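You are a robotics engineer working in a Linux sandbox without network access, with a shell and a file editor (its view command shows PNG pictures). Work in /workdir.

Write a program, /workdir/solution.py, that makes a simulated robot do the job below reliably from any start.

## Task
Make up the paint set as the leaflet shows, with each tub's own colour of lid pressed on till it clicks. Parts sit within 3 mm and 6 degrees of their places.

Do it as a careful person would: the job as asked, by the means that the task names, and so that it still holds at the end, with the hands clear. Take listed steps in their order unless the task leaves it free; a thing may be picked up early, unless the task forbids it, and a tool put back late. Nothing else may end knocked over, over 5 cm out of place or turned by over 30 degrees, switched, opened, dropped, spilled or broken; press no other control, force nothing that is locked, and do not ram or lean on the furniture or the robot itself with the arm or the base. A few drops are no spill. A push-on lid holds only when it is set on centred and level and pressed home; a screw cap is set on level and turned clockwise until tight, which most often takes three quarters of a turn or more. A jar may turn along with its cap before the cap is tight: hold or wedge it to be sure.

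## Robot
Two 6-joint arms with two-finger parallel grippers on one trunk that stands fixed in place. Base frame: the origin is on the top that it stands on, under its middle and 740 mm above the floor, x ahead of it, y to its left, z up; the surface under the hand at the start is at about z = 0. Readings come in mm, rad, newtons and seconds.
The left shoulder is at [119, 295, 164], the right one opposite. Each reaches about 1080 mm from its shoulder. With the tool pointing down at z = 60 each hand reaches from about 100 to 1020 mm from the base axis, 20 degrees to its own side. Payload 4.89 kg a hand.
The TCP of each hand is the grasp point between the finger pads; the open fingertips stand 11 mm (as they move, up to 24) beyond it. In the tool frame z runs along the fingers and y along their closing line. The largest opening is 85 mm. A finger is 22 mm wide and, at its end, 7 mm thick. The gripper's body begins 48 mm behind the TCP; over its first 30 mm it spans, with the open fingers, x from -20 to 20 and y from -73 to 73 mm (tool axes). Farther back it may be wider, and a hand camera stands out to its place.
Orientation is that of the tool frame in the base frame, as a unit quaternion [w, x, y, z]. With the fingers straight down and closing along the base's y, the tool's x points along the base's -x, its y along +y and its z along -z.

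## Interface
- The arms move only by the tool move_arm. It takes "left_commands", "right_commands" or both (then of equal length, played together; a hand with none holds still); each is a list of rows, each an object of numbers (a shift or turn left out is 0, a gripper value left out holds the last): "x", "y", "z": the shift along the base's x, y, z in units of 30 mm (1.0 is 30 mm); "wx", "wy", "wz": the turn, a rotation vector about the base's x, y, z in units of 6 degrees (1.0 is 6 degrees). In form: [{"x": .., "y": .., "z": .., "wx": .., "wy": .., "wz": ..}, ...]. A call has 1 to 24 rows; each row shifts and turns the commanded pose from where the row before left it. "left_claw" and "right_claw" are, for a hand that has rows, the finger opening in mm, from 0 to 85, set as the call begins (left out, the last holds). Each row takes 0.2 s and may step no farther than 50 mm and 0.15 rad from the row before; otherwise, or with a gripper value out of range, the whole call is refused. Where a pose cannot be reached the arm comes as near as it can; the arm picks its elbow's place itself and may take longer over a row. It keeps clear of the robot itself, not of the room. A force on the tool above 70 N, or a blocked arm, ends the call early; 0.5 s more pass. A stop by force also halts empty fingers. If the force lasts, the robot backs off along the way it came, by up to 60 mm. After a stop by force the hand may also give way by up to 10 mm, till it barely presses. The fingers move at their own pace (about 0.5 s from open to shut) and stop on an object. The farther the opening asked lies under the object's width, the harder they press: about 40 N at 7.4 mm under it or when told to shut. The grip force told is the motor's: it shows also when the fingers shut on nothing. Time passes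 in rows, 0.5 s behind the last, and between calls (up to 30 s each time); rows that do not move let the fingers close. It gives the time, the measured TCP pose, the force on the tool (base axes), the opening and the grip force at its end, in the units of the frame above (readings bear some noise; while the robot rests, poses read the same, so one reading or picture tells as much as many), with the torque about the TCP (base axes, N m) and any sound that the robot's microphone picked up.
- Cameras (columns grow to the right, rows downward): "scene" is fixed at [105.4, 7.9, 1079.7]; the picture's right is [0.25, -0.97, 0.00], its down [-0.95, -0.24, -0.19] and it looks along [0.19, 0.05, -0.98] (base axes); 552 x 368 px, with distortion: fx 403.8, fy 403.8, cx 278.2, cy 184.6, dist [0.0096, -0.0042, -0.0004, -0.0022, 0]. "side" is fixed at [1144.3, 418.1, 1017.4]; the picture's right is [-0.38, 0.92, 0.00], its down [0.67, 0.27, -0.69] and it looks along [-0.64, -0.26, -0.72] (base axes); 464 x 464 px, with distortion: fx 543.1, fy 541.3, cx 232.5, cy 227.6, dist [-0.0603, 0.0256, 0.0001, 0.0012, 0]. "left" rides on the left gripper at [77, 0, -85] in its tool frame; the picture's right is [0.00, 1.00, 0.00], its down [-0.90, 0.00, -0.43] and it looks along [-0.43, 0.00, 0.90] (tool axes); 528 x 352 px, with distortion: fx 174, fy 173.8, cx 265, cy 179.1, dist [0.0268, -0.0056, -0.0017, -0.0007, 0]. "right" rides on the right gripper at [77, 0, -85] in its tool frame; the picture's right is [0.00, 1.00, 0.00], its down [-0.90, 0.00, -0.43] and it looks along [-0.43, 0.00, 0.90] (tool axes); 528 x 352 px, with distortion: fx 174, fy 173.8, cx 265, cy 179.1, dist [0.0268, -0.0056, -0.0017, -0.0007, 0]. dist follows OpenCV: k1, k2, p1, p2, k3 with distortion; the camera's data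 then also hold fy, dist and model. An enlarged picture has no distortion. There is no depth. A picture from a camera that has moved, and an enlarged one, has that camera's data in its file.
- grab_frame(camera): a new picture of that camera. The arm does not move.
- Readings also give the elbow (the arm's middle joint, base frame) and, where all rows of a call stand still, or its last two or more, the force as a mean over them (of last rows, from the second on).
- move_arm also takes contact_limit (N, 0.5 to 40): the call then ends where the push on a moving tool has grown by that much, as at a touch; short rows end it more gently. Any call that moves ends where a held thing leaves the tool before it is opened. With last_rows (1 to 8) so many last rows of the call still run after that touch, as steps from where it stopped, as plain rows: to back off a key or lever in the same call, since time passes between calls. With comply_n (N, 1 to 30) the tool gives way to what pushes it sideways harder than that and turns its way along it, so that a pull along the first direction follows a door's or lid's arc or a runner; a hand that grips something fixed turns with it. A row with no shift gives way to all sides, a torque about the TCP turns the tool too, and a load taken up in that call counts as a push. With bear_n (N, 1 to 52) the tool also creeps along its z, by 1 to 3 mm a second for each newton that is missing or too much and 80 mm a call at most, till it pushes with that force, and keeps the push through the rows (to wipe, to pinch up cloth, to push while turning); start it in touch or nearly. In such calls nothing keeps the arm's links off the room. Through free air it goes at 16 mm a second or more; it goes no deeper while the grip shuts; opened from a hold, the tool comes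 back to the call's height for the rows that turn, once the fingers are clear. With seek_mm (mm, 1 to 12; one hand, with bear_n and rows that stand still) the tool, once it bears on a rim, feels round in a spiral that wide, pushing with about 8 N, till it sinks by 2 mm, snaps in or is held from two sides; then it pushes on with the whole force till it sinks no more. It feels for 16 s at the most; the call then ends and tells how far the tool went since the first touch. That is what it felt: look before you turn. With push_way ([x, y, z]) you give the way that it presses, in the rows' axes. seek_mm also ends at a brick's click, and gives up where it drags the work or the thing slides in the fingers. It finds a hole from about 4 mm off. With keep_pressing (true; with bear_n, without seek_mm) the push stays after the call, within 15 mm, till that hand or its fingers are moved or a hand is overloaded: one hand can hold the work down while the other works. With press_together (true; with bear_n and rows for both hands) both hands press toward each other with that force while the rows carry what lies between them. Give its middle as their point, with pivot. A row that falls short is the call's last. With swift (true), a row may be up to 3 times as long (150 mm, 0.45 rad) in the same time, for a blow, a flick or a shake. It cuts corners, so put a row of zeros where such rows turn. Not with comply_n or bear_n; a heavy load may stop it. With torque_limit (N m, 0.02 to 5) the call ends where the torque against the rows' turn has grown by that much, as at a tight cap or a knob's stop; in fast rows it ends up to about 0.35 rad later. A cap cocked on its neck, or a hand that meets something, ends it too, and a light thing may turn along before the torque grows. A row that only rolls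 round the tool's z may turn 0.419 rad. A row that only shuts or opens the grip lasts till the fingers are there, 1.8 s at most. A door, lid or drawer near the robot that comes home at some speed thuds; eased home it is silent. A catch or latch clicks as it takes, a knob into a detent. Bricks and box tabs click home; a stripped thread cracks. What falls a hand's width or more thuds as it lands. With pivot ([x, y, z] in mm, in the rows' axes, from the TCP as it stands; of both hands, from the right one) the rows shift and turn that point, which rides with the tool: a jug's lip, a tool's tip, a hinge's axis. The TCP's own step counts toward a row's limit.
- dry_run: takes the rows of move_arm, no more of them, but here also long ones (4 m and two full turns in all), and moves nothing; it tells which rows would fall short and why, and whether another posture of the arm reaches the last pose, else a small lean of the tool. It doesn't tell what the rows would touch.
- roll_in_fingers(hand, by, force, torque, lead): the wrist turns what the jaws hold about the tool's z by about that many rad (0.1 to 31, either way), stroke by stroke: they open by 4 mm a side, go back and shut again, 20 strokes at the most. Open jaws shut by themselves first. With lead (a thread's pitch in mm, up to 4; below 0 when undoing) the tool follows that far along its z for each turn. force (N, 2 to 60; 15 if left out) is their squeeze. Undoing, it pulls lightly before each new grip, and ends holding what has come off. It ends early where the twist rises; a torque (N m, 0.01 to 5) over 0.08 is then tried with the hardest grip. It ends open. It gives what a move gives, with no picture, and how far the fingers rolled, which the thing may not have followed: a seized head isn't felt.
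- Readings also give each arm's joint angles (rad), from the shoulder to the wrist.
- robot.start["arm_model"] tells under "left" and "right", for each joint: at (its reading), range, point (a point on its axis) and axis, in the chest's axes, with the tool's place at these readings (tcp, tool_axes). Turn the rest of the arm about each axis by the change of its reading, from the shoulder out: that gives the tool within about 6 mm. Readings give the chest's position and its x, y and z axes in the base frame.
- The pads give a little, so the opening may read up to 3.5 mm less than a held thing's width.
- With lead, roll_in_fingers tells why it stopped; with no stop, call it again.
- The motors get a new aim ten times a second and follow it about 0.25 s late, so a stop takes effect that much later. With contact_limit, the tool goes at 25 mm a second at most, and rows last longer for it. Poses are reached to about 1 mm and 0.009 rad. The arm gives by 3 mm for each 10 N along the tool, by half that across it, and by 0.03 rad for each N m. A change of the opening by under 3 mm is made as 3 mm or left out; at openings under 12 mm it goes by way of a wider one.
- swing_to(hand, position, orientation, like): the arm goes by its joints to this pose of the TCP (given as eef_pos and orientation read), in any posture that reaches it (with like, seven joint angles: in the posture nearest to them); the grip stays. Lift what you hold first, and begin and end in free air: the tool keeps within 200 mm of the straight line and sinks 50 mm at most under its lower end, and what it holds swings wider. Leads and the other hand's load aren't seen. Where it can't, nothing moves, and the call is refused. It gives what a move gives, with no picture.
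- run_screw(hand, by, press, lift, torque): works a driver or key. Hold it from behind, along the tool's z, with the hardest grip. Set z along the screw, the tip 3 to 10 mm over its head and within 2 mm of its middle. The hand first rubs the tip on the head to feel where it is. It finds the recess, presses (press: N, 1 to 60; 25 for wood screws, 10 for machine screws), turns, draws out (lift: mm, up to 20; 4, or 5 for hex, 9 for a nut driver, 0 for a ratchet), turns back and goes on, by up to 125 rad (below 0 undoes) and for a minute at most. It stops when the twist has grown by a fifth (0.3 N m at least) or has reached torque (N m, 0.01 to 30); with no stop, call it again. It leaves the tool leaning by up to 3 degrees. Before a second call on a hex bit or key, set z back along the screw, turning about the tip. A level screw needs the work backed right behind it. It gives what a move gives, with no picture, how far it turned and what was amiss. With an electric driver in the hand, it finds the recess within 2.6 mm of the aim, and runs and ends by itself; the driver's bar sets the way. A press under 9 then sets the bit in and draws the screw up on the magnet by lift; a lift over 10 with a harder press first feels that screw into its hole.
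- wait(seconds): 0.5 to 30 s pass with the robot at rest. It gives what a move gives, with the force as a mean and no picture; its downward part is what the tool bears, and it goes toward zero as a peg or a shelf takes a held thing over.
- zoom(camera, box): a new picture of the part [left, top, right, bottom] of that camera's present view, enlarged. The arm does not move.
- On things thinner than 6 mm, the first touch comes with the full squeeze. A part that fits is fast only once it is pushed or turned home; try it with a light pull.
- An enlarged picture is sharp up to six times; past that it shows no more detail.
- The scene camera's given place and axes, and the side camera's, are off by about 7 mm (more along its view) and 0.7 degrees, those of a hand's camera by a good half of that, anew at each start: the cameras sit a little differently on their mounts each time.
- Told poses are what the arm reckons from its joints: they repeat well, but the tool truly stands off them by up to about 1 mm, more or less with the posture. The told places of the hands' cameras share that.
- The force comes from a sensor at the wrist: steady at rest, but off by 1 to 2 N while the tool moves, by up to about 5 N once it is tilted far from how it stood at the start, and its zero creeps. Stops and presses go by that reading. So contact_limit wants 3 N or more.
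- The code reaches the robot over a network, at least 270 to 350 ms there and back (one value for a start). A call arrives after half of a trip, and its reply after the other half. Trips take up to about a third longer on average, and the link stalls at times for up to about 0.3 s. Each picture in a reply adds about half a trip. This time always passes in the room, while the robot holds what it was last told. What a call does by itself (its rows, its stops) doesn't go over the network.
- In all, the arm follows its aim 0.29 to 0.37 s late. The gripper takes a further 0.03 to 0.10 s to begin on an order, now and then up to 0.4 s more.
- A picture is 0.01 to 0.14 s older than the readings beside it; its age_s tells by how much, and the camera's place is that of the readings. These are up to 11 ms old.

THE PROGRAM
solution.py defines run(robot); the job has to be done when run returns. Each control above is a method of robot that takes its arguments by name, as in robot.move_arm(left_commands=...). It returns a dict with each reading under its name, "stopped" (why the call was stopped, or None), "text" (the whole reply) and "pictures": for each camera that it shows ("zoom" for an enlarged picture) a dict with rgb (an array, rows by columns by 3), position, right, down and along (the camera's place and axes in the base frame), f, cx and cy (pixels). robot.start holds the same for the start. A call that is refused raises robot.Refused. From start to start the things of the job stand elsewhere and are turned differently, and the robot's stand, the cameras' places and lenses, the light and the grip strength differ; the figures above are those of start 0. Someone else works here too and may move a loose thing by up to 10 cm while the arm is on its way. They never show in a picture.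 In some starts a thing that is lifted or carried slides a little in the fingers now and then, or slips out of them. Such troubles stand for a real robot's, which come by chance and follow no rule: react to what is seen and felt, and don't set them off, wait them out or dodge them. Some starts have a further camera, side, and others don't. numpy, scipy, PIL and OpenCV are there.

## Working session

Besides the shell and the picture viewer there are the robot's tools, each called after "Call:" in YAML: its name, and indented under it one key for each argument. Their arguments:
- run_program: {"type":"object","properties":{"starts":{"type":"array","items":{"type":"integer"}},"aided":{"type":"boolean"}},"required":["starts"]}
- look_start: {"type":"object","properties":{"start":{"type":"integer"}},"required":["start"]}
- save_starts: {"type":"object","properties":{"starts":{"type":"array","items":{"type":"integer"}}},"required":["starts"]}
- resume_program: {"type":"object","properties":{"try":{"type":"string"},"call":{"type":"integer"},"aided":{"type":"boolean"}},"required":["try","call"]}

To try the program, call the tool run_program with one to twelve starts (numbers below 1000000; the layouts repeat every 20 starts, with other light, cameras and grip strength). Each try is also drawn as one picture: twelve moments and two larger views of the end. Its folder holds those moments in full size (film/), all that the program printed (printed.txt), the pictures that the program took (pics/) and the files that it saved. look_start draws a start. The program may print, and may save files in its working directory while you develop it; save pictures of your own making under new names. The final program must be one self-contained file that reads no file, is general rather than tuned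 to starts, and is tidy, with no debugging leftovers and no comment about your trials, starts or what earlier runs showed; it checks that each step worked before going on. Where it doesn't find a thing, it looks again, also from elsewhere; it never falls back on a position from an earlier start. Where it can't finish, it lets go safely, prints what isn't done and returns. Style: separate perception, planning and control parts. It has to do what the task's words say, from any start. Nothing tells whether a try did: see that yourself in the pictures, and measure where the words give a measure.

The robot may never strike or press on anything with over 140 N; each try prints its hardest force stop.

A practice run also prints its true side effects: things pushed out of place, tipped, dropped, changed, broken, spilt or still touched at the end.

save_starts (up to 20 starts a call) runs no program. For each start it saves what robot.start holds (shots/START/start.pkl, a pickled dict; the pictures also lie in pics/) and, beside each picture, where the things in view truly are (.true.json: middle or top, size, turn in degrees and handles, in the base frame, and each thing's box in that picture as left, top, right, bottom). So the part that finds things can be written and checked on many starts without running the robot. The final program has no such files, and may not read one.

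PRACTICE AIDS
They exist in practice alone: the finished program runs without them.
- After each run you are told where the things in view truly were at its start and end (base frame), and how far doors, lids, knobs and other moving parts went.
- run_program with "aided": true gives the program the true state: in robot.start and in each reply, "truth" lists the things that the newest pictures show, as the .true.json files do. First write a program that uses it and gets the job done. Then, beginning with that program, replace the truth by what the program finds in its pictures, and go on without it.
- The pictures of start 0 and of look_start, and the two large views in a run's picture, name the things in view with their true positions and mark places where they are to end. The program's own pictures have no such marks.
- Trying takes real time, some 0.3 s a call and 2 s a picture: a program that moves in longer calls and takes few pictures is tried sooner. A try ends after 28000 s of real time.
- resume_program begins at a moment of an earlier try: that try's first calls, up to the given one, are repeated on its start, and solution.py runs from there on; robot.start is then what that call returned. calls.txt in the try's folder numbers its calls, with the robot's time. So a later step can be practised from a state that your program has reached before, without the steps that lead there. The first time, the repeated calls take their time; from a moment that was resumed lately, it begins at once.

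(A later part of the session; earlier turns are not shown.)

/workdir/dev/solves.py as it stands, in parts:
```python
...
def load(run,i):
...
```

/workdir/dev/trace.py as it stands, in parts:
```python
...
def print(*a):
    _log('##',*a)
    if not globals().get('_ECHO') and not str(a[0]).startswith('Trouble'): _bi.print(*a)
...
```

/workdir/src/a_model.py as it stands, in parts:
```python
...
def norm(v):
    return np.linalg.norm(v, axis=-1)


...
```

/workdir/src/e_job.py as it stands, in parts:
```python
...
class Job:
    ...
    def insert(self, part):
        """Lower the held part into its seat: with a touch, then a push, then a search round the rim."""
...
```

Call:
run_program:
  starts: [62,64,66,68,81,87]
  aided: true

```text
start 62: the program ran to its end; ended at 1791 s after 889 calls; force stops 0; side effects: none; picture: runs/019_start62/film.png
truly, at the start (base frame, mm): paint holder middle [360.0, 0.0, 19.0], turned -90.0 degrees; red paint tub middle [382.0, 240.0, 15.0], turned 35.0 degrees; orange paint tub middle [499.0, 40.0, 15.0], turned 41.0 degrees; yellow paint tub middle [498.0, 175.0, 15.0], turned -100.0 degrees; green paint tub middle [443.0, 345.0, 15.0], turned -140.0 degrees; blue paint tub middle [146.0, 17.0, 15.0], turned 146.0 degrees; purple paint tub middle [312.0, 273.0, 15.0], turned -97.0 degrees; chubby brush middle [486.0, -79.0, 83.0], turned -87.0 degrees; red tub lid middle [490.0, 114.0, 6.0], turned -67.0 degrees; orange tub lid middle [213.0, -185.0, 6.0], turned 104.0 degrees; yellow tub lid middle [225.0, 33.0, 6.0], turned 1.0 degrees; green tub lid middle [289.0, -210.0, 6.0], turned -118.0 degrees; blue tub lid middle [286.0, -276.0, 6.0], turned -159.0 degrees; purple tub lid middle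 [219.0, -57.0, 6.0], turned 156.0 degrees; leaflet middle [674.0, 92.0, 133.0], turned -87.0 degrees; brush block middle [486.0, -79.0, 18.0], turned -87.0 degrees
truly, at the end (base frame, mm): paint holder middle [359.0, 0.0, 19.0], turned -90.0 degrees; red paint tub middle [390.0, 81.0, 23.0], turned 20.0 degrees; orange paint tub middle [389.0, 24.0, 23.0], turned 25.0 degrees; yellow paint tub middle [389.0, -34.0, 23.0], turned -116.0 degrees; green paint tub middle [330.0, 82.0, 23.0], turned 174.0 degrees; blue paint tub middle [330.0, 24.0, 23.0], turned 115.0 degrees; purple paint tub middle [329.0, -34.0, 23.0], turned -128.0 degrees; chubby brush middle [389.0, -90.0, 83.0], turned -98.0 degrees; red tub lid middle [390.0, 81.0, 37.0], turned -82.0 degrees; orange tub lid middle [389.0, 24.0, 37.0], turned 118.0 degrees; yellow tub lid middle [389.0, -34.0, 37.0], turned 15.0 degrees; green tub lid middle [330.0, 82.0, 37.0], turned -88.0 degrees; blue tub lid middle [330.0, 24.0, 37.0], turned -144.0 degrees; purple tub lid middle [329.0, -34.0, 37.0], turned 170.0 degrees
The paint set is made up.
The paint set is made up.
The paint set is made up.
The paint set is made up.
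The paint set is made up.
The paint set is made up.

start 64: the program ran to its end; ended at 2502 s after 1355 calls; force stops 0; side effects: none; picture: runs/019_start64/film.png
truly, at the start (base frame, mm): paint holder middle [233.0, 69.0, 19.0], turned -96.0 degrees; red paint tub middle [228.0, -115.0, 15.0], turned 172.0 degrees; orange paint tub middle [289.0, 296.0, 15.0], turned 128.0 degrees; yellow paint tub middle [80.0, 220.0, 15.0], turned 79.0 degrees; green paint tub middle [347.0, 179.0, 15.0], turned 71.0 degrees; blue paint tub middle [422.0, 201.0, 15.0], turned 108.0 degrees; purple paint tub middle [207.0, 362.0, 15.0], turned 44.0 degrees; chubby brush middle [399.0, 14.0, 83.0], turned -88.0 degrees; red tub lid middle [165.0, 264.0, 6.0], turned 4.0 degrees; orange tub lid middle [92.0, -85.0, 6.0], turned 69.0 degrees; yellow tub lid middle [346.0, -158.0, 6.0], turned 150.0 degrees; green tub lid middle [105.0, 130.0, 6.0], turned -126.0 degrees; blue tub lid middle [380.0, -261.0, 6.0], turned 59.0 degrees; purple tub lid middle [169.0, -144.0, 6.0], turned -127.0 degrees; leaflet middle [571.0, 146.0, 133.0], turned -92.0 degrees; brush block middle [399.0, 14.0, 18.0], turned -88.0 degrees
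truly, at the end (base frame, mm): paint holder middle [233.0, 69.0, 19.0], turned -96.0 degrees; red paint tub middle [271.0, 147.0, 23.0], turned -174.0 degrees; orange paint tub middle [265.0, 90.0, 23.0], turned 113.0 degrees; yellow paint tub middle [260.0, 31.0, 23.0], turned 64.0 degrees; green paint tub middle [212.0, 153.0, 23.0], turned 86.0 degrees; blue paint tub middle [206.0, 96.0, 23.0], turned 124.0 degrees; purple paint tub middle [200.0, 38.0, 23.0], turned 59.0 degrees; chubby brush middle [406.0, 24.0, 110.0], turned -106.0 degrees; red tub lid middle [271.0, 147.0, 37.0], turned -11.0 degrees; orange tub lid middle [265.0, 90.0, 37.0], turned 69.0 degrees; yellow tub lid middle [260.0, 31.0, 37.0], turned -179.0 degrees; green tub lid middle [212.0, 153.0, 37.0], turned -141.0 degrees; blue tub lid middle [206.0, 96.0, 37.0], turned 104.0 degrees; purple tub lid middle [200.0, 38.0, 37.0], turned -112.0 degrees
The paint set is made up.
The paint set is made up.
Not done: brush.

start 66: the program ran to its end; ended at 1751 s after 879 calls; force stops 0; side effects: none; picture: runs/019_start66/film.png
truly, at the start (base frame, mm): paint holder middle [276.0, -107.0, 19.0], turned -177.0 degrees; red paint tub middle [132.0, 186.0, 15.0], turned -178.0 degrees; orange paint tub middle [304.0, -3.0, 15.0], turned -94.0 degrees; yellow paint tub middle [454.0, 103.0, 15.0], turned 62.0 degrees; green paint tub middle [232.0, 292.0, 15.0], turned 37.0 degrees; blue paint tub middle [331.0, 288.0, 15.0], turned -25.0 degrees; purple paint tub middle [492.0, 203.0, 15.0], turned -107.0 degrees; chubby brush middle [526.0, -124.0, 83.0], turned -99.0 degrees; red tub lid middle [247.0, 6.0, 6.0], turned -117.0 degrees; orange tub lid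 middle [560.0, -219.0, 6.0], turned -86.0 degrees; yellow tub lid middle [447.0, -159.0, 6.0], turned -21.0 degrees; green tub lid middle [522.0, 23.0, 6.0], turned -93.0 degrees; blue tub lid middle [292.0, -252.0, 6.0], turned 131.0 degrees; purple tub lid middle [352.0, -359.0, 6.0], turned -131.0 degrees; leaflet middle [683.0, 106.0, 133.0], turned -89.0 degrees; brush block middle [526.0, -124.0, 18.0], turned -99.0 degrees
truly, at the end (base frame, mm): paint holder middle [276.0, -107.0, 19.0], turned -177.0 degrees; red paint tub middle [360.0, -133.0, 23.0], turned 139.0 degrees; orange paint tub middle [302.0, -136.0, 23.0], turned -108.0 degrees; yellow paint tub middle [244.0, -138.0, 23.0], turned 17.0 degrees; green paint tub middle [357.0, -73.0, 23.0], turned 6.0 degrees; blue paint tub middle [299.0, -76.0, 23.0], turned -40.0 degrees; purple paint tub middle [241.0, -79.0, 23.0], turned -122.0 degrees; chubby brush middle [188.0, -141.0, 83.0], turned 169.0 degrees; red tub lid middle [360.0, -133.0, 37.0], turned -129.0 degrees; orange tub lid middle [302.0, -136.0, 37.0], turned -39.0 degrees; yellow tub lid middle [244.0, -138.0, 37.0], turned 23.0 degrees; green tub lid middle [357.0, -73.0, 37.0], turned -111.0 degrees; blue tub lid middle [299.0, -76.0, 37.0], turned 145.0 degrees; purple tub lid middle [241.0, -79.0, 37.0], turned -71.0 degrees
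The paint set is made up.
The paint set is made up.
The paint set is made up.
The paint set is made up.
The paint set is made up.
The paint set is made up.

start 68: the program ran to its end; ended at 1217 s after 669 calls; force stops 0; side effects: none; picture: runs/019_start68/film.png
truly, at the start (base frame, mm): paint holder middle [259.0, 94.0, 19.0], turned -94.0 degrees; red paint tub middle [144.0, 81.0, 15.0], turned -70.0 degrees; orange paint tub middle [394.0, 205.0, 15.0], turned 120.0 degrees; yellow paint tub middle [185.0, 270.0, 15.0], turned -20.0 degrees; green paint tub middle [370.0, 32.0, 15.0], turned -117.0 degrees; blue paint tub middle [353.0, 283.0, 15.0], turned 152.0 degrees; purple paint tub middle [129.0, 299.0, 15.0], turned 27.0 degrees; chubby brush middle [327.0, -144.0, 83.0], turned -114.0 degrees; red tub lid middle [228.0, -127.0, 6.0], turned -28.0 degrees; orange tub lid middle [56.0, 92.0, 6.0], turned 25.0 degrees; yellow tub lid middle [110.0, -65.0, 6.0], turned -6.0 degrees; green tub lid middle [342.0, -227.0, 6.0], turned 161.0 degrees; blue tub lid middle [172.0, -205.0, 6.0], turned -153.0 degrees; purple tub lid middle [272.0, -269.0, 6.0], turned -96.0 degrees; sealed thickener tub middle [620.0, 590.0, 40.0], turned -78.0 degrees; leaflet middle [576.0, 168.0, 133.0], turned -90.0 degrees
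truly, at the end (base frame, mm): paint holder middle [259.0, 94.0, 19.0], turned -94.0 degrees; red paint tub middle [295.0, 173.0, 23.0], turned -85.0 degrees; orange paint tub middle [291.0, 115.0, 23.0], turned 119.0 degrees; yellow paint tub middle [287.0, 58.0, 23.0], turned -37.0 degrees; green paint tub middle [235.0, 177.0, 23.0], turned -102.0 degrees; blue paint tub middle [231.0, 120.0, 23.0], turned 152.0 degrees; purple paint tub middle [227.0, 61.0, 23.0], turned 12.0 degrees; chubby brush middle [283.0, 2.0, 83.0], turned -81.0 degrees; red tub lid middle [295.0, 173.0, 37.0], turned -13.0 degrees; orange tub lid middle [291.0, 115.0, 37.0], turned 10.0 degrees; yellow tub lid middle [287.0, 58.0, 37.0], turned -7.0 degrees; green tub lid middle [235.0, 177.0, 37.0], turned 160.0 degrees; blue tub lid middle [231.0, 120.0, 37.0], turned -124.0 degrees; purple tub lid middle [227.0, 61.0, 37.0], turned -66.0 degrees
The paint set is made up.
The paint set is made up.
The paint set is made up.
The paint set is made up.
The paint set is made up.
The paint set is made up.

start 81: the program ran to its end; ended at 2576 s after 1326 calls; force stops 0; side effects: none; picture: runs/019_start81/film.png
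truly, at the start (base frame, mm): paint holder middle [188.0, 152.0, 19.0], turned 150.0 degrees; red paint tub middle [444.0, 269.0, 15.0], turned 7.0 degrees; orange paint tub middle [181.0, 385.0, 15.0], turned 114.0 degrees; yellow paint tub middle [395.0, 345.0, 15.0], turned 78.0 degrees; green paint tub middle [205.0, 309.0, 15.0], turned -95.0 degrees; blue paint tub middle [383.0, 130.0, 15.0], turned -116.0 degrees; purple paint tub middle [465.0, 163.0, 15.0], turned 65.0 degrees; chubby brush middle [400.0, 4.0, 83.0], turned -110.0 degrees; red tub lid middle [119.0, -40.0, 6.0], turned 165.0 degrees; orange tub lid middle [506.0, -110.0, 6.0], turned -179.0 degrees; yellow tub lid middle [291.0, -60.0, 6.0], turned -67.0 degrees; green tub lid middle [535.0, -2.0, 6.0], turned 143.0 degrees; blue tub lid middle [441.0, -198.0, 6.0], turned -83.0 degrees; purple tub lid middle [253.0, -173.0, 6.0], turned 42.0 degrees; leaflet middle [634.0, 255.0, 133.0], turned -93.0 degrees; brush block middle [400.0, 4.0, 18.0], turned -110.0 degrees
truly, at the end (base frame, mm): paint holder middle [187.0, 152.0, 19.0], turned 151.0 degrees; red paint tub middle [245.0, 86.0, 23.0], turned 7.0 degrees; orange paint tub middle [193.0, 114.0, 23.0], turned 100.0 degrees; yellow paint tub middle [143.0, 143.0, 23.0], turned 18.0 degrees; green paint tub middle [274.0, 138.0, 23.0], turned -111.0 degrees; blue paint tub middle [223.0, 167.0, 23.0], turned -100.0 degrees; purple paint tub middle [172.0, 195.0, 23.0], turned 95.0 degrees; chubby brush middle [168.0, 152.0, 83.0], turned 48.0 degrees; red tub lid middle [245.0, 86.0, 37.0], turned 165.0 degrees; orange tub lid middle [193.0, 114.0, 37.0], turned -130.0 degrees; yellow tub lid middle [143.0, 143.0, 37.0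], turned -38.0 degrees; green tub lid middle [274.0, 138.0, 37.0], turned 159.0 degrees; blue tub lid middle [223.0, 167.0, 37.0], turned -23.0 degrees; purple tub lid middle [172.0, 195.0, 37.0], turned 84.0 degrees
The paint set is made up.
The paint set is made up.
The paint set is made up.
Not done: brush.

start 87: the program ran to its end; ended at 1207 s after 654 calls; force stops 0; side effects: none; picture: runs/019_start87/film.png
truly, at the start (base frame, mm): paint holder middle [322.0, 60.0, 19.0], turned -88.0 degrees; red paint tub middle [316.0, 257.0, 15.0], turned -65.0 degrees; orange paint tub middle [203.0, 128.0, 15.0], turned 151.0 degrees; yellow paint tub middle [138.0, 173.0, 15.0], turned 154.0 degrees; green paint tub middle [92.0, 231.0, 15.0], turned -82.0 degrees; blue paint tub middle [380.0, 289.0, 15.0], turned -128.0 degrees; purple paint tub middle [355.0, 368.0, 15.0], turned -158.0 degrees; chubby brush middle [446.0, -7.0, 83.0], turned -85.0 degrees; red tub lid middle [440.0, 106.0, 6.0], turned 59.0 degrees; orange tub lid middle [372.0, -119.0, 6.0], turned -127.0 degrees; yellow tub lid middle [341.0, -259.0, 6.0], turned 1.0 degrees; green tub lid middle [249.0, -277.0, 6.0], turned -70.0 degrees; blue tub lid middle [196.0, -91.0, 6.0], turned -87.0 degrees; purple tub lid middle [342.0, -192.0, 6.0], turned 87.0 degrees; leaflet middle [601.0, 128.0, 133.0], turned -93.0 degrees; sealed thickener tub middle [670.0, 590.0, 40.0], turned -78.0 degrees
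truly, at the end (base frame, mm): paint holder middle [322.0, 60.0, 19.0], turned -88.0 degrees; red paint tub middle [349.0, 143.0, 23.0], turned -80.0 degrees; orange paint tub middle [351.0, 85.0, 23.0], turned 136.0 degrees; yellow paint tub middle [353.0, 27.0, 23.0], turned 124.0 degrees; green paint tub middle [288.0, 140.0, 23.0], turned -97.0 degrees; blue paint tub middle [291.0, 83.0, 23.0], turned -128.0 degrees; purple paint tub middle [294.0, 25.0, 23.0], turned -174.0 degrees; chubby brush middle [356.0, -29.0, 83.0], turned 92.0 degrees; red tub lid middle [349.0, 143.0, 37.0], turned 74.0 degrees; orange tub lid middle [351.0, 85.0, 37.0], turned -112.0 degrees; yellow tub lid middle [353.0, 27.0, 37.0], turned 33.0 degrees; green tub lid middle [288.0, 140.0, 37.0], turned -25.0 degrees; blue tub lid middle [291.0, 83.0, 37.0], turned -86.0 degrees; purple tub lid middle [294.0, 25.0, 37.0], turned 117.0 degrees
The paint set is made up.
The paint set is made up.
The paint set is made up.
The paint set is made up.
The paint set is made up.
The paint set is made up.
```

```bash
cd /workdir; for s in 62 64 66 68 81 87; do echo == $s; sed -n '/DROP brush into/,$p' runs/019_start$s/trace.txt | grep -v "lid True\|survey\|measure_hold\|hover\| lim \|heard" | sed 's/ yaw[-0-9]*//; s/examine: brush/ex/; s/\.0\b//g' | cut -c1-170 | head -48; done
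```

```text
== 62
   DROP brush into block
## Trouble: the brush slipped out of the fingers.
   in hole sup0.99/93
  [314] t576 ex hint [ 539. -109.   16.] -> [486.3, -79.5, 8.7] lean1 TRUE [485, -79, 83] tilt0 z[8, 157]
  [320] t583.1 measure: brush [486.6, -79.5, 8.7] lean1 sup1.00/45 TRUE [485, -79, 83] tilt0 z[8, 157]
  [325] t593.9 take: brush left seat open29 hold [  1.7   0.  107.3] pitch -0.6 gap 12.8
  [333] t606.6 is_seated: brush True off [-0.  -0.1  0. ] lean 0.3 sup0.92/53 TRUE [389, -90, 83] tilt0 z[8, 157]
  [340] t618.4 is_seated: brush True off [-0.5 -1.   2.2] lean 0 sup0.93/174 TRUE [389, -90, 83] tilt0 z[8, 157]
## The paint set is made up.
==== LAB holder
  [352] t653.1 measure: brush [389.6, -89.8, 8] lean0 sup0.92/75 TRUE [389, -90, 83] tilt0 z[8, 157]
  [357] t663.7 take: brush left seat open29 hold [  0.6  -0.  106.9] pitch -0.1 gap 12.8
   DROP brush over holder
## Trouble: the brush slipped out of the fingers.
  [376] t693.7 ex hint [394. -91.  16.] -> [376.7, -65.4, 9.3] lean0 TRUE [378, -66, 83] tilt0 z[8, 157]
## Trouble: the brush is not as it was seen.
  [395] t723.8 ex hint [388. -50.  16.] -> [377.4, -65.8, 9.3] lean0 TRUE [378, -66, 83] tilt0 z[8, 157]
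  [401] t736.5 measure: brush [378, -65.4, 9.3] lean0 sup0.88/102 TRUE [378, -66, 83] tilt0 z[8, 157]
  [406] t747.1 take: brush left seat open29 hold [-1.000e-01 -0.000e+00  1.074e+02] pitch -0.1 gap 12.5
  [414] t759.1 is_seated: brush True off [ 0.  -0.1  0. ] lean 0.4 sup0.89/55 TRUE [389, -90, 83] tilt0 z[8, 157]
  [421] t771.2 is_seated: brush True off [-0.1 -1.4  0.7] lean 0.3 sup0.83/247 TRUE [389, -90, 83] tilt0 z[8, 157]
## The paint set is made up.
==== LAB block
  [433] t809 measure: brush [389.7, -89.8, 8] lean0 sup0.92/75 TRUE [389, -90, 83] tilt0 z[8, 157]
  [438] t819.7 take: brush left seat open29 hold [  0.4   0.  106.9] pitch -0.1 gap 12.8
   DROP brush over block
## Trouble: the brush slipped out of the fingers.
  [457] t850.7 ex hint [425. -74.  16.] -> [446.7, -33.1, 14.7] lean90 TRUE [414, -100, 15] tilt90 z[5, 24]
  [467] t880.6 measure: brush [446.9, -33.7, 14.7] lean90 sup0.95/154 TRUE [414, -100, 15] tilt90 z[5, 24]
## Trouble: the brush slipped out of the fingers.
  [485] t911.3 ex hint [445. -61.  16.] -> [459.8, -20.1, 8.1] lean90 TRUE [435, -90, 7] tilt90 z[-2, 16]
  [491] t934.7 measure: brush [459.8, -21.8, 8.1] lean90 sup1.00/150 TRUE [435, -90, 7] tilt90 z[-2, 16]
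## Trouble: the fingers did not close on the brush.
  [510] t970.4 ex hint [441. -74.  16.] -> [459.5, -20, 7.9] lean90 TRUE [435, -90, 7] tilt90 z[-3, 16]
  [521] t1019 measure: brush [457.4, -21.5, 7.9] lean90 sup0.95/148 TRUE [435, -90, 7] tilt90 z[-3, 16]
## Trouble: the fingers did not close on the brush.
  [540] t1055.2 ex hint [437. -74.  16.] -> [455.8, -19, 8.4] lean91 TRUE [434, -90, 6] tilt90 z[-3, 16]
## Trouble: no way was found to take the brush.
  [553] t1088.4 ex hint [442. -60.  16.] -> [455.9, -19.5, 8.8] lean90 TRUE [434, -90, 6] tilt90 z[-3, 16]
  [572] t1146.6 measure: brush [456.6, -19.5, 8.8] lean90 sup0.98/149 TRUE [434, -90, 6] tilt90 z[-3, 16]
  [577] t1160.7 take: brush right seat open16 hold [64.4 -0.  73.5] pitch -55.5 gap 11.2
## Trouble: the brush slipped out of the fingers.
  [599] t1196.7 ex hint [ 433. -131.   16.] -> [402.4, -94.9, 17.9] lean95 TRUE [451, -151, 10] tilt95 z[-3, 24]
  [606] t1219.4 measure: brush [403.3, -95.1, 17.9] lean95 sup1.00/152 TRUE [451, -151, 10] tilt95 z[-3, 24]
  [611] t1230 take: brush right seat open29 hold [65.5 -0.  76.1] pitch -50.2 gap 12.8
## Trouble: the brush does not show as expected in the fingers.
  [619] t1252.1 set_down: done
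  [640] t1288.3 ex hint [ 352. -222.   16.] -> [322.3, -171.9, 9] lean90 TRUE [361, -236, 7] tilt90 z[0, 13]
== 64
   DROP brush into block
## Trouble: the brush slipped out of the fingers.
   in hole sup0.84/106
  [301] t543.6 ex hint [430. -37.  16.] -> [399.8, 12.5, 8.8] lean1 TRUE [399, 15, 83] tilt0 z[8, 157]
  [307] t550.9 measure: brush [399.8, 12.5, 8.8] lean1 sup1.00/46 TRUE [399, 15, 83] tilt0 z[8, 157]
  [312] t561.3 take: brush right seat open29 hold [  0.4   0.  107.5] pitch -1.1 gap 12.8
  [320] t574.6 is_seated: brush True off [-0.4  0.1  0. ] lean 0.5 sup0.96/57 TRUE [254, -24, 83] tilt0 z[8, 157]
  [327] t586 is_seated: brush True off [-0.6  0.2  1.3] lean 0.3 sup0.95/174 TRUE [254, -24, 83] tilt0 z[8, 157]
## The paint set is made up.
==== LAB holder
  [339] t620.9 measure: brush [254, -23.8, 8] lean0 sup0.99/75 TRUE [254, -24, 83] tilt0 z[8, 157]
  [344] t631.2 take: brush right seat open29 hold [ -0.2   0.  106.4] pitch 0.2 gap 12.8
   DROP brush over holder
## Trouble: the brush slipped out of the fingers.
  [362] t655.3 ex hint [288.  55.  16.] -> None TRUE [227, 28, 83] tilt1 z[8, 157]
  [375] t682.1 ex hint [206.  11.  16.] -> [275.7, 39.5, 12] lean35 TRUE [227, 28, 83] tilt1 z[8, 157]
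  [381] t697.6 measure: brush [275.7, 39.5, 12] lean35 sup0.78/197 TRUE [227, 28, 83] tilt1 z[8, 157]
## Trouble: the fingers met something on their way round the brush.
## Trouble: the brush is not as it was seen.
  [403] t734 ex hint [193.  25.  16.] -> None TRUE [228, 29, 83] tilt0 z[8, 157]
  [413] t756.3 ex hint [129.  20.  16.] -> None TRUE [228, 29, 83] tilt0 z[8, 157]
  [439] t828.2 ex hint [ 53. 294.  16.] -> None TRUE [228, 29, 83] tilt0 z[8, 157]
  [452] t854.2 ex hint [238.  28.  16.] -> None TRUE [228, 29, 83] tilt0 z[8, 157]
  [464] t879.3 ex hint [179.  42.  16.] -> None TRUE [228, 29, 83] tilt0 z[8, 157]
  [480] t913.6 ex hint [202. -36.  16.] -> None TRUE [228, 29, 83] tilt0 z[8, 157]
  [490] t937.4 ex hint [224.   7.  16.] -> None TRUE [228, 29, 83] tilt0 z[8, 157]
## Trouble: the brush was not found.
  [508] t971.4 ex hint [228.   5.  16.] -> [227.7, 28.6, 9] lean0 TRUE [228, 29, 83] tilt0 z[8, 157]
  [514] t984.2 measure: brush [228.2, 28.4, 9] lean0 sup0.87/100 TRUE [228, 29, 83] tilt0 z[8, 157]
  [519] t994.8 take: brush right seat open29 hold [  0.7   0.  107.4] pitch -0.3 gap 12.8
  [527] t1007.1 is_seated: brush True off [-0.1 -0.  -0. ] lean 0.5 sup0.96/53 TRUE [254, -24, 83] tilt0 z[8, 157]
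  [534] t1018.8 is_seated: brush True off [-0.2 -0.4  0.9] lean 0.4 sup0.95/176 TRUE [254, -24, 83] tilt0 z[8, 157]
## The paint set is made up.
==== LAB block
  [546] t1053.9 measure: brush [253.5, -24.1, 8] lean0 sup0.99/73 TRUE [254, -24, 83] tilt0 z[8, 157]
  [551] t1064.3 take: brush right seat open29 hold [  0.8   0.  106.5] pitch -0.4 gap 12.8
   DROP brush over block
## Trouble: the brush slipped out of the fingers.
  [569] t1089.3 ex hint [444.  46.  16.] -> None TRUE [406, 24, 110] tilt0 z[35, 184]
  [578] t1110.8 ex hint [401.  14.  82.] -> [405.8, 23.1, 35.9] lean0 TRUE [406, 24, 110] tilt0 z[35, 184]
## Trouble: the brush is not as it was seen.
  [597] t1140.6 ex hint [447.   2.  16.] -> None TRUE [406, 24, 110] tilt0 z[35, 184]
  [606] t1160.9 ex hint [400.  13.  82.] -> [405.7, 23.6, 35.6] lean0 TRUE [406, 24, 110] tilt0 z[35, 184]
## Trouble: the brush is not as it was seen.
  [622] t1187.7 ex hint [447.   1.  16.] -> None TRUE [406, 24, 110] tilt0 z[35, 184]
  [631] t1208 ex hint [400.  13.  82.] -> [405.7, 23.7, 35.4] lean0 TRUE [406, 24, 110] tilt0 z[35, 184]
## Trouble: the brush is not as it was seen.
  [647] t1234.9 ex hint [447.   1.  16.] -> None TRUE [406, 24, 110] tilt0 z[35, 184]
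== 66
   DROP brush into block
## Trouble: the brush slipped out of the fingers.
   in hole sup0.93/152
  [316] t580.6 ex hint [ 555. -175.   16.] -> [526.6, -123.6, 9.1] lean1 TRUE [525, -123, 83] tilt0 z[8, 157]
  [322] t587 measure: brush [526.4, -123.1, 9.1] lean1 sup1.00/44 TRUE [525, -123, 83] tilt0 z[8, 157]
  [327] t597.2 take: brush left seat open29 hold [  1.2  -0.  106.6] pitch -0.8 gap 12.8
  [335] t610.9 is_seated: brush True off [-0.5  0.2  0. ] lean 0.2 sup0.96/57 TRUE [188, -141, 83] tilt0 z[8, 157]
  [342] t622.2 is_seated: brush True off [-0.1 -1.2  1.2] lean 0.2 sup0.94/140 TRUE [188, -141, 83] tilt0 z[8, 157]
## The paint set is made up.
==== LAB holder
  [354] t658.9 measure: brush [187.8, -141, 8] lean0 sup0.97/69 TRUE [188, -141, 83] tilt0 z[8, 157]
  [359] t668.8 take: brush left seat open29 hold [  0.2   0.  107.5] pitch 0 gap 12.8
   DROP brush over holder
## Trouble: the brush slipped out of the fingers.
  [378] t697.5 ex hint [ 277. -118.   16.] -> None TRUE [272, -111, 83] tilt0 z[8, 157]
  [390] t720.5 ex hint [ 237. -108.   16.] -> [232.9, -158.7, 20.8] lean56 TRUE [272, -111, 83] tilt0 z[8, 157]
## Trouble: the brush is not as it was seen.
  [410] t754 ex hint [ 262. -111.   16.] -> None TRUE [272, -111, 83] tilt0 z[8, 157]
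  [419] t774 ex hint [ 187. -142.   82.] -> None TRUE [272, -111, 83] tilt0 z[8, 157]
  [422] MOVED brush block [ 520. -129.    0.] -> [ 530. -123.    0.]
  [432] t804.7 ex hint [303. -89.  16.] -> None TRUE [272, -111, 83] tilt0 z[8, 157]
  [442] t827.1 ex hint [356. -44.  16.] -> None TRUE [272, -111, 83] tilt0 z[8, 157]
  [476] t910.6 ex hint [ 253. -150.   16.] -> None TRUE [272, -111, 83] tilt0 z[8, 157]
## Trouble: the brush was not found.
  [494] t944.4 ex hint [292. -82.  16.] -> None TRUE [272, -111, 83] tilt0 z[8, 157]
  [503] t963.4 ex hint [333. -22.  16.] -> None TRUE [272, -111, 83] tilt0 z[8, 157]
  [513] t986.2 ex hint [ 188. -139.   82.] -> None TRUE [272, -111, 83] tilt0 z[8, 157]
  [525] t1011.9 ex hint [ 272. -127.   16.] -> [249.3, -160.3, 16.7] lean63 TRUE [272, -111, 83] tilt0 z[8, 157]
## Trouble: the brush is not as it was seen.
  [544] t1041.8 ex hint [288. -83.  16.] -> None TRUE [272, -111, 83] tilt0 z[8, 157]
  [553] t1061.1 ex hint [320. -21.  16.] -> None TRUE [272, -111, 83] tilt0 z[8, 157]
  [566] t1089.4 ex hint [ 272. -116.   16.] -> None TRUE [272, -111, 83] tilt0 z[8, 157]
  [591] t1158.8 ex hint [342. -42.  16.] -> None TRUE [272, -111, 83] tilt0 z[8, 157]
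  [607] t1190.8 ex hint [ 262. -104.   16.] -> [272.8, -111.3, 9.4] lean0 TRUE [272, -111, 83] tilt0 z[8, 157]
  [613] t1205.8 measure: brush [272.2, -111.6, 9.4] lean0 sup0.95/86 TRUE [272, -111, 83] tilt0 z[8, 157]
  [618] t1215.7 take: brush left seat open29 hold [ -0.3  -0.  107.4] pitch 0.2 gap 12.8
  [626] t1227.8 is_seated: brush True off [-0.3  0.1  0.1] lean 0.3 sup0.98/53 TRUE [188, -141, 83] tilt0 z[8, 157]
  [633] t1239 is_seated: brush True off [ 0.2 -1.6  1.8] lean 0.3 sup0.96/137 TRUE [188, -141, 83] tilt0 z[8, 157]
## The paint set is made up.
==== LAB block
  [645] t1274.1 measure: brush [187.4, -140.5, 8] lean0 sup0.99/70 TRUE [188, -141, 83] tilt0 z[8, 157]
  [650] t1284.2 take: brush left seat open29 hold [ -0.2  -0.  107.4] pitch -0.1 gap 12.8
   DROP brush over block
## Trouble: the brush slipped out of the fingers.
  [669] t1315.6 ex hint [ 553. -194.   16.] -> None TRUE [509, -117, 110] tilt0 z[35, 184]
  [679] t1338.5 ex hint [ 527. -124.   82.] -> [509.7, -116.9, 35.5] lean0 TRUE [509, -117, 110] tilt0 z[35, 184]
  [685] t1353.4 measure: brush [510, -116.8, 35.5] lean0 sup1.00/72 TRUE [509, -117, 110] tilt0 z[35, 184]
  [690] t1363 take: brush left seat open29 hold [  0.6   0.  107. ] pitch -0.5 gap 12.8
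== 68
   DROP brush into block
## Trouble: the brush slipped out of the fingers.
   in hole sup1.00/110
  [318] t549.2 ex hint [ 270. -174.   16.] -> [326.2, -144.5, 8.7] lean1 TRUE [327, -144, 83] tilt0 z[8, 157]
  [324] t556 measure: brush [326.6, -145.8, 8.7] lean1 sup0.98/46 TRUE [327, -144, 83] tilt0 z[8, 157]
  [329] t565.8 take: brush left seat open29 hold [  0.7   0.  107.4] pitch -0.5 gap 12.9
  [337] t578.9 is_seated: brush True off [-0.1  0.3  0.2] lean 0.2 sup0.84/74 TRUE [283, 2, 83] tilt0 z[8, 157]
  [344] t589.6 is_seated: brush True off [-0.6  0.3  0.3] lean 0.2 sup0.97/184 TRUE [283, 2, 83] tilt0 z[8, 157]
## The paint set is made up.
==== LAB holder
  [356] t621.7 measure: brush [282.5, 2.8, 8] lean0 sup0.92/87 TRUE [283, 2, 83] tilt0 z[8, 157]
  [361] t631.4 take: brush left seat open29 hold [  0.3   0.  106.7] pitch -0.3 gap 12.9
   DROP brush over holder
## Trouble: the brush slipped out of the fingers.
  [380] t659.6 ex hint [249.  17.  16.] -> [231.1, 29.4, 9.1] lean0 TRUE [231, 29, 83] tilt0 z[8, 157]
  [386] t673.7 measure: brush [232, 29.2, 9.1] lean0 sup0.70/106 TRUE [231, 29, 83] tilt0 z[8, 157]
  [391] t683.6 take: brush left seat open29 hold [ -0.3  -0.  106.9] pitch 0.2 gap 12.9
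  [399] t695 is_seated: brush True off [-0.2 -0.2 -0. ] lean 0.4 sup0.89/65 TRUE [283, 2, 83] tilt0 z[8, 157]
  [406] t705.8 is_seated: brush True off [-0.3 -0.2  1.4] lean 0.1 sup0.97/154 TRUE [283, 2, 83] tilt0 z[8, 157]
## The paint set is made up.
==== LAB block
  [418] t738.5 measure: brush [282.7, 2.4, 8] lean0 sup0.92/85 TRUE [283, 2, 83] tilt0 z[8, 157]
  [423] t748.4 take: brush left seat open29 hold [  0.3   0.  106.4] pitch 0.2 gap 12.9
   DROP brush over block
## Trouble: the brush slipped out of the fingers.
  [442] t776.7 ex hint [ 244. -161.   16.] -> [269.8, -123.4, 6.7] lean90 TRUE [229, -185, 7] tilt90 z[-2, 15]
  [449] t796.9 measure: brush [270.3, -123.4, 6.7] lean90 sup1.00/158 TRUE [229, -185, 7] tilt90 z[-2, 15]
  [454] t806.7 take: brush left seat open29 hold [65.6  0.  69.6] pitch -55.2 gap 12.9
  [479] t848.6 is_seated: brush True off [-0.1 -0.   0.4] lean 0.1 sup1.00/42 TRUE [283, 2, 83] tilt0 z[8, 157]
  [486] t861.6 is_seated: brush True off [0.1 0.  0.4] lean 0.3 sup0.98/185 TRUE [283, 2, 83] tilt0 z[8, 157]
## The paint set is made up.
==== LAB holder
  [498] t894.3 measure: brush [282.8, 2.3, 8] lean0 sup0.92/87 TRUE [283, 2, 83] tilt0 z[8, 157]
  [503] t904.1 take: brush left seat open29 hold [  0.3   0.  106.9] pitch 0.1 gap 12.9
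   DROP brush over holder
## Trouble: the brush slipped out of the fingers.
  [522] t932.3 ex hint [259.  45.  16.] -> [233.1, 93.8, 10.5] lean16 TRUE [230, 73, 81] tilt16 z[7, 154]
  [528] t949 measure: brush [233.6, 94.6, 10.5] lean16 sup0.85/129 TRUE [230, 73, 81] tilt16 z[7, 154]
  [533] t958.8 take: brush left seat open29 hold [ 24.    0.  103.5] pitch -16.1 gap 12.9
  [541] t970.6 is_seated: brush True off [-0.3  2.4 -0.1] lean 1.5 sup1.00/98 TRUE [283, 2, 83] tilt0 z[8, 157]
  [548] t981.4 is_seated: brush True off [0.1 0.2 0.7] lean 0.1 sup0.97/152 TRUE [283, 2, 83] tilt0 z[8, 157]
## The paint set is made up.
==== LAB socket
  [560] t1014.2 measure: brush [282.7, 2.3, 8] lean0 sup0.92/87 TRUE [283, 2, 83] tilt0 z[8, 157]
  [565] t1023.9 take: brush left seat open29 hold [  0.3   0.  106.3] pitch -0.1 gap 12.9
   DROP brush over socket
## Trouble: the brush slipped out of the fingers.
   in hole sup0.87/299
== 81
   DROP brush into block
## Trouble: the brush slipped out of the fingers.
   in hole sup1.00/105
  [309] t555.5 ex hint [404.  67.  16.] -> [400.3, 4.8, 9] lean0 TRUE [400, 4, 83] tilt0 z[8, 157]
  [315] t561.5 measure: brush [400.3, 4.3, 9] lean0 sup1.00/46 TRUE [400, 4, 83] tilt0 z[8, 157]
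  [320] t571.8 take: brush right seat open29 hold [  1.   -0.  107.5] pitch -0.1 gap 12.9
  [328] t587.1 is_seated: brush True off [-0.1  0.2  0.2] lean 0.1 sup0.79/58 TRUE [95, 170, 83] tilt0 z[8, 157]
  [335] t598.3 is_seated: brush True off [-0.5 -0.7  2. ] lean 0.4 sup1.00/124 TRUE [95, 170, 83] tilt0 z[8, 157]
## The paint set is made up.
==== LAB holder
  [347] t634.4 measure: brush [95, 170.8, 8] lean0 sup0.99/74 TRUE [95, 170, 83] tilt0 z[8, 157]
  [352] t644.5 take: brush right seat open29 hold [ -0.2   0.  106.9] pitch 0.2 gap 12.9
   DROP brush over holder
## Trouble: the brush slipped out of the fingers.
  [371] t674 ex hint [160.  55.  16.] -> [145.2, 108.9, 16.4] lean95 TRUE [165, 37, 10] tilt94 z[-5, 24]
  [383] t715.8 measure: brush [145.2, 108.2, 16.4] lean95 sup1.00/152 TRUE [165, 37, 10] tilt94 z[-5, 24]
  [388] t725.9 take: brush left seat open29 hold [59.5  0.  75.4] pitch -49.8 gap 12.9
  [399] t745.9 is_seated: brush True off [-0.1 -0.1  0.5] lean 0.6 sup0.93/86 TRUE [94, 170, 83] tilt0 z[8, 157]
  [406] t760.1 is_seated: brush True off [-0.5  1.1  0.2] lean 0.5 sup0.95/150 TRUE [94, 170, 83] tilt0 z[8, 157]
## The paint set is made up.
==== LAB block
  [418] t797.5 measure: brush [94.9, 171.1, 8] lean0 sup0.95/80 TRUE [94, 170, 83] tilt0 z[8, 157]
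  [423] t807.8 take: brush right seat open29 hold [ -0.6   0.  107.5] pitch 0.1 gap 12.9
   DROP brush over block
## Trouble: the brush slipped out of the fingers.
  [441] t833.8 ex hint [481.  33.  16.] -> [437, 57.9, 7.1] lean90 TRUE [504, 26, 7] tilt90 z[-1, 14]
  [447] t849.1 measure: brush [437.1, 57.6, 7.1] lean90 sup1.00/125 TRUE [504, 26, 7] tilt90 z[-1, 14]
  [452] t860 take: brush right TURN open29 hold [62.2  0.  20.6] pitch -90.1 gap 12.9
  [458] t872.5 set_down: done
  [471] t893 ex hint [ 399. -219.   16.] -> [367.5, -187.5, 7.4] lean90 TRUE [419, -241, 6] tilt90 z[-1, 14]
  [474] t904.2 measure: brush [367.5, -187.5, 7.4] lean90 sup0.88/472 TRUE [419, -241, 6] tilt90 z[-1, 14]
  [479] t914.5 take: brush right seat open29 hold [-65.   -0.   68.7] pitch 55.6 gap 12.9
  [487] t930.3 is_seated: brush True off [0.5 0.3 0.5] lean 0.2 sup0.99/101 TRUE [94, 170, 83] tilt0 z[8, 157]
  [494] t943.8 is_seated: brush True off [-0.  -0.7  1.5] lean 0.4 sup0.98/197 TRUE [94, 170, 83] tilt0 z[8, 157]
## The paint set is made up.
==== LAB holder
  [506] t984.6 measure: brush [94.4, 170.4, 8] lean0 sup0.94/77 TRUE [94, 170, 83] tilt0 z[8, 157]
  [511] t994.8 take: brush right seat open29 hold [  0.3   0.  106.6] pitch -0 gap 12.9
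   DROP brush over holder
## Trouble: the brush slipped out of the fingers.
  [530] t1024.9 ex hint [186. 176.  16.] -> None TRUE [168, 152, 83] tilt0 z[8, 157]
  [543] t1052.2 ex hint [180.  91.  16.] -> None TRUE [168, 152, 83] tilt0 z[8, 157]
  [553] t1074.5 ex hint [191.  42.  16.] -> None TRUE [168, 152, 83] tilt0 z[8, 157]
  [574] t1132 ex hint [167. 158.  16.] -> None TRUE [168, 152, 83] tilt0 z[8, 157]
  [587] t1160 ex hint [151. 100.  16.] -> None TRUE [168, 152, 83] tilt0 z[8, 157]
  [597] t1183.4 ex hint [136.  62.  16.] -> None TRUE [168, 152, 83] tilt0 z[8, 157]
  [610] t1211.6 ex hint [154. 185.  16.] -> None TRUE [168, 152, 83] tilt0 z[8, 157]
  [620] t1234.7 ex hint [134. 238.  16.] -> None TRUE [168, 152, 83] tilt0 z[8, 157]
== 87
   DROP brush into block
## Trouble: the brush slipped out of the fingers.
   in hole sup0.83/100
  [316] t548.1 ex hint [412. -63.  16.] -> [444.9, -6.2, 7.8] lean0 TRUE [445, -7, 83] tilt0 z[8, 157]
  [322] t554.7 measure: brush [445.9, -7.4, 7.8] lean0 sup0.98/46 TRUE [445, -7, 83] tilt0 z[8, 157]
  [327] t564.5 take: brush left seat open29 hold [-1.000e-01 -0.000e+00  1.071e+02] pitch -0.2 gap 12.7
  [335] t577.4 is_seated: brush True off [-0.1  0.2  0.1] lean 0.5 sup0.88/78 TRUE [356, -29, 83] tilt0 z[8, 157]
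  [342] t588.3 is_seated: brush True off [ 0.1 -0.6 -0.1] lean 0.6 sup0.84/276 TRUE [356, -29, 83] tilt0 z[8, 157]
## The paint set is made up.
==== LAB holder
  [354] t621.7 measure: brush [355.9, -28, 8] lean0 sup0.92/89 TRUE [356, -29, 83] tilt0 z[8, 157]
  [359] t631.5 take: brush left seat open29 hold [  0.3   0.  106.9] pitch -0.1 gap 12.7
   DROP brush over holder
## Trouble: the brush slipped out of the fingers.
  [378] t660.6 ex hint [295.  99.  16.] -> [285.7, 111.5, 8] lean0 TRUE [286, 111, 83] tilt0 z[8, 157]
  [384] t672.8 measure: brush [285.5, 112, 8] lean0 sup0.94/97 TRUE [286, 111, 83] tilt0 z[8, 157]
  [389] t682.8 take: brush left seat open29 hold [ -0.6   0.  107.4] pitch 0.3 gap 12.7
  [397] t696.2 is_seated: brush True off [-0.1  0.4  0.1] lean 0.5 sup0.81/81 TRUE [356, -29, 83] tilt0 z[8, 157]
  [404] t707.2 is_seated: brush True off [ 0.1 -0.4  1.3] lean 0.9 sup0.82/281 TRUE [356, -29, 83] tilt0 z[8, 157]
## The paint set is made up.
==== LAB block
  [416] t742 measure: brush [356.2, -28, 8] lean0 sup0.96/89 TRUE [356, -29, 83] tilt0 z[8, 157]
  [421] t751.8 take: brush left seat open29 hold [-1.000e-01 -0.000e+00  1.069e+02] pitch 0 gap 12.7
   DROP brush over block
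## Trouble: the brush slipped out of the fingers.
  [440] t780.7 ex hint [377. -36.  16.] -> [409.3, 7.1, 13.8] lean90 TRUE [366, -53, 14] tilt90 z[5, 24]
  [447] t803.9 measure: brush [409.7, 7.3, 13.8] lean90 sup0.97/142 TRUE [366, -53, 14] tilt90 z[5, 24]
  [452] t814.4 take: brush left seat open29 hold [71.3  0.  69.7] pitch -55 gap 12.7
  [474] t853.1 is_seated: brush True off [-0.8 -0.7 -0.2] lean 0.8 sup1.00/47 TRUE [356, -29, 83] tilt0 z[8, 157]
  [481] t866.5 is_seated: brush True off [-0.1 -0.4  0.5] lean 0.6 sup0.92/124 TRUE [356, -29, 83] tilt0 z[8, 157]
## The paint set is made up.
==== LAB holder
  [493] t900.4 measure: brush [355.9, -28.2, 8] lean0 sup0.88/91 TRUE [356, -29, 83] tilt0 z[8, 157]
  [498] t910.3 take: brush left seat open29 hold [  0.9   0.  106.9] pitch -0.1 gap 12.7
   DROP brush over holder
## Trouble: the brush slipped out of the fingers.
  [517] t938.4 ex hint [297. -60.  16.] -> [287.7, -42.1, 8.6] lean1 TRUE [288, -42, 83] tilt0 z[8, 157]
  [523] t952 measure: brush [286.8, -42.2, 8.6] lean1 sup0.84/109 TRUE [288, -42, 83] tilt0 z[8, 157]
  [528] t961.9 take: brush left seat open29 hold [  0.    0.  107.4] pitch 0.3 gap 12.7
  [536] t974.7 is_seated: brush True off [-0.1  0.2  0.1] lean 0.7 sup0.80/71 TRUE [356, -29, 83] tilt0 z[8, 157]
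  [543] t985.8 is_seated: brush True off [ 0.1 -0.9  0.6] lean 0.8 sup0.77/277 TRUE [356, -29, 83] tilt0 z[8, 157]
## The paint set is made up.
==== LAB socket
  [555] t1019.7 measure: brush [355.7, -28.1, 8] lean0 sup0.92/89 TRUE [356, -29, 83] tilt0 z[8, 157]
  [560] t1029.7 take: brush left seat open29 hold [  0.3  -0.  107.2] pitch -0.1 gap 12.7
   DROP brush over socket
## Trouble: the brush slipped out of the fingers.
   in hole sup0.73/295
```

```bash
cd /workdir; cat dev/solves.py; nproc; cat > tmp/t11.py <<'EOF'
import sys; sys.path.insert(0,'dev')
from solves import *
import glob
from multiprocessing import Pool
def job(a):
    run,i=a
    s,views,part,others=load(run,i)[:4] if 0 else (None,)*4
if __name__=='__main__':
    for run in sorted(glob.glob('runs/019_*')):
        S=pickle.load(open(run+'/solves.pkl','rb')); print(run,len(S))
EOF
python3 tmp/t11.py
```

```text
import sys; sys.path.insert(0,'/workdir/dev')
from lib import *
def UP(p): return Pose(p[0],np.array(p[1]))
def load(run,i):
    e=pickle.load(open(f'/workdir/runs/{run}/solves.pkl','rb'))[i]
    views=[]
    for v in e['views']:
        sc=[Box(UP(s[1]),s[2]) if s[0]=='box' else Balls(s[1],s[2]) for s in v['screens']]
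        w=View(dict(rgb=v['rgb'],f=v['f'],cx=v['c'][0],cy=v['c'][1]),UP(v['cam']),sc); w.rgb=v['rgb']; views.append(w)
    W=World(); W.holder=UP(e['holder']); part=next(p for p in W.parts if p.name==e['name'])
    others=[Body(globals()[s],c,UP(p)) for s,c,p in e['others']]
    return e,views,part,others,W
def crop(v,p,r=45,size=260):
    u=v.project(np.array(p,float)); s=r*v.scale(np.array(p,float)); k=size/(2*s)
    M=np.array([[k,0,size/2-k*u[0]],[0,k,size/2-k*u[1]]])
    return cv2.warpAffine(v.rgb[:,:,::-1],M,(size,size),flags=cv2.INTER_CUBIC)
2
runs/019_start62 13
runs/019_start64 72
runs/019_start66 20
runs/019_start68 5
runs/019_start81 56
runs/019_start87 4
```

```bash
cd /workdir; cat > tmp/t11.py <<'EOF'
import sys; sys.path.insert(0,'dev')
from solves import *
import glob
cases=[]
for run in sorted(glob.glob('runs/019_*')):
    S=pickle.load(open(run+'/solves.pkl','rb')); seen={}
    for i,e in enumerate(S):
        t=e['truth']; c=np.array(t['centre']); d=norm((e['hint']-c)[:2]); key=tuple(np.round(c/10))
        seen[key]=seen.get(key,0)+1
        if d<110 and seen[key]<=12: cases.append((run[5:],i))
print(len(cases)); pickle.dump(cases,open('tmp/cases.pkl','wb'))
ims=[]
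for run,i in [('019_start64',0),('019_start66',0),('019_start81',3),('019_start64',10)]:
    e,views,part,others,W=load(run,i); print(run,i,e['hint'].round(),e['truth']['centre'])
    ims+=[v.rgb[:,:,::-1] for v in views]
cv2.imwrite('tmp/o.png',np.vstack([np.hstack(ims[k:k+3]) for k in range(0,12,3)]))
EOF
python3 tmp/t11.py
```

```text
73
019_start64 0 [288.  55.  16.] [227.0, 28.0, 83.0]
019_start66 0 [ 277. -118.   16.] [272.0, -111.0, 83.0]
019_start81 3 [186. 176.  16.] [168.0, 152.0, 83.0]
019_start64 10 [444.  46.  16.] [406.0, 24.0, 110.0]
```

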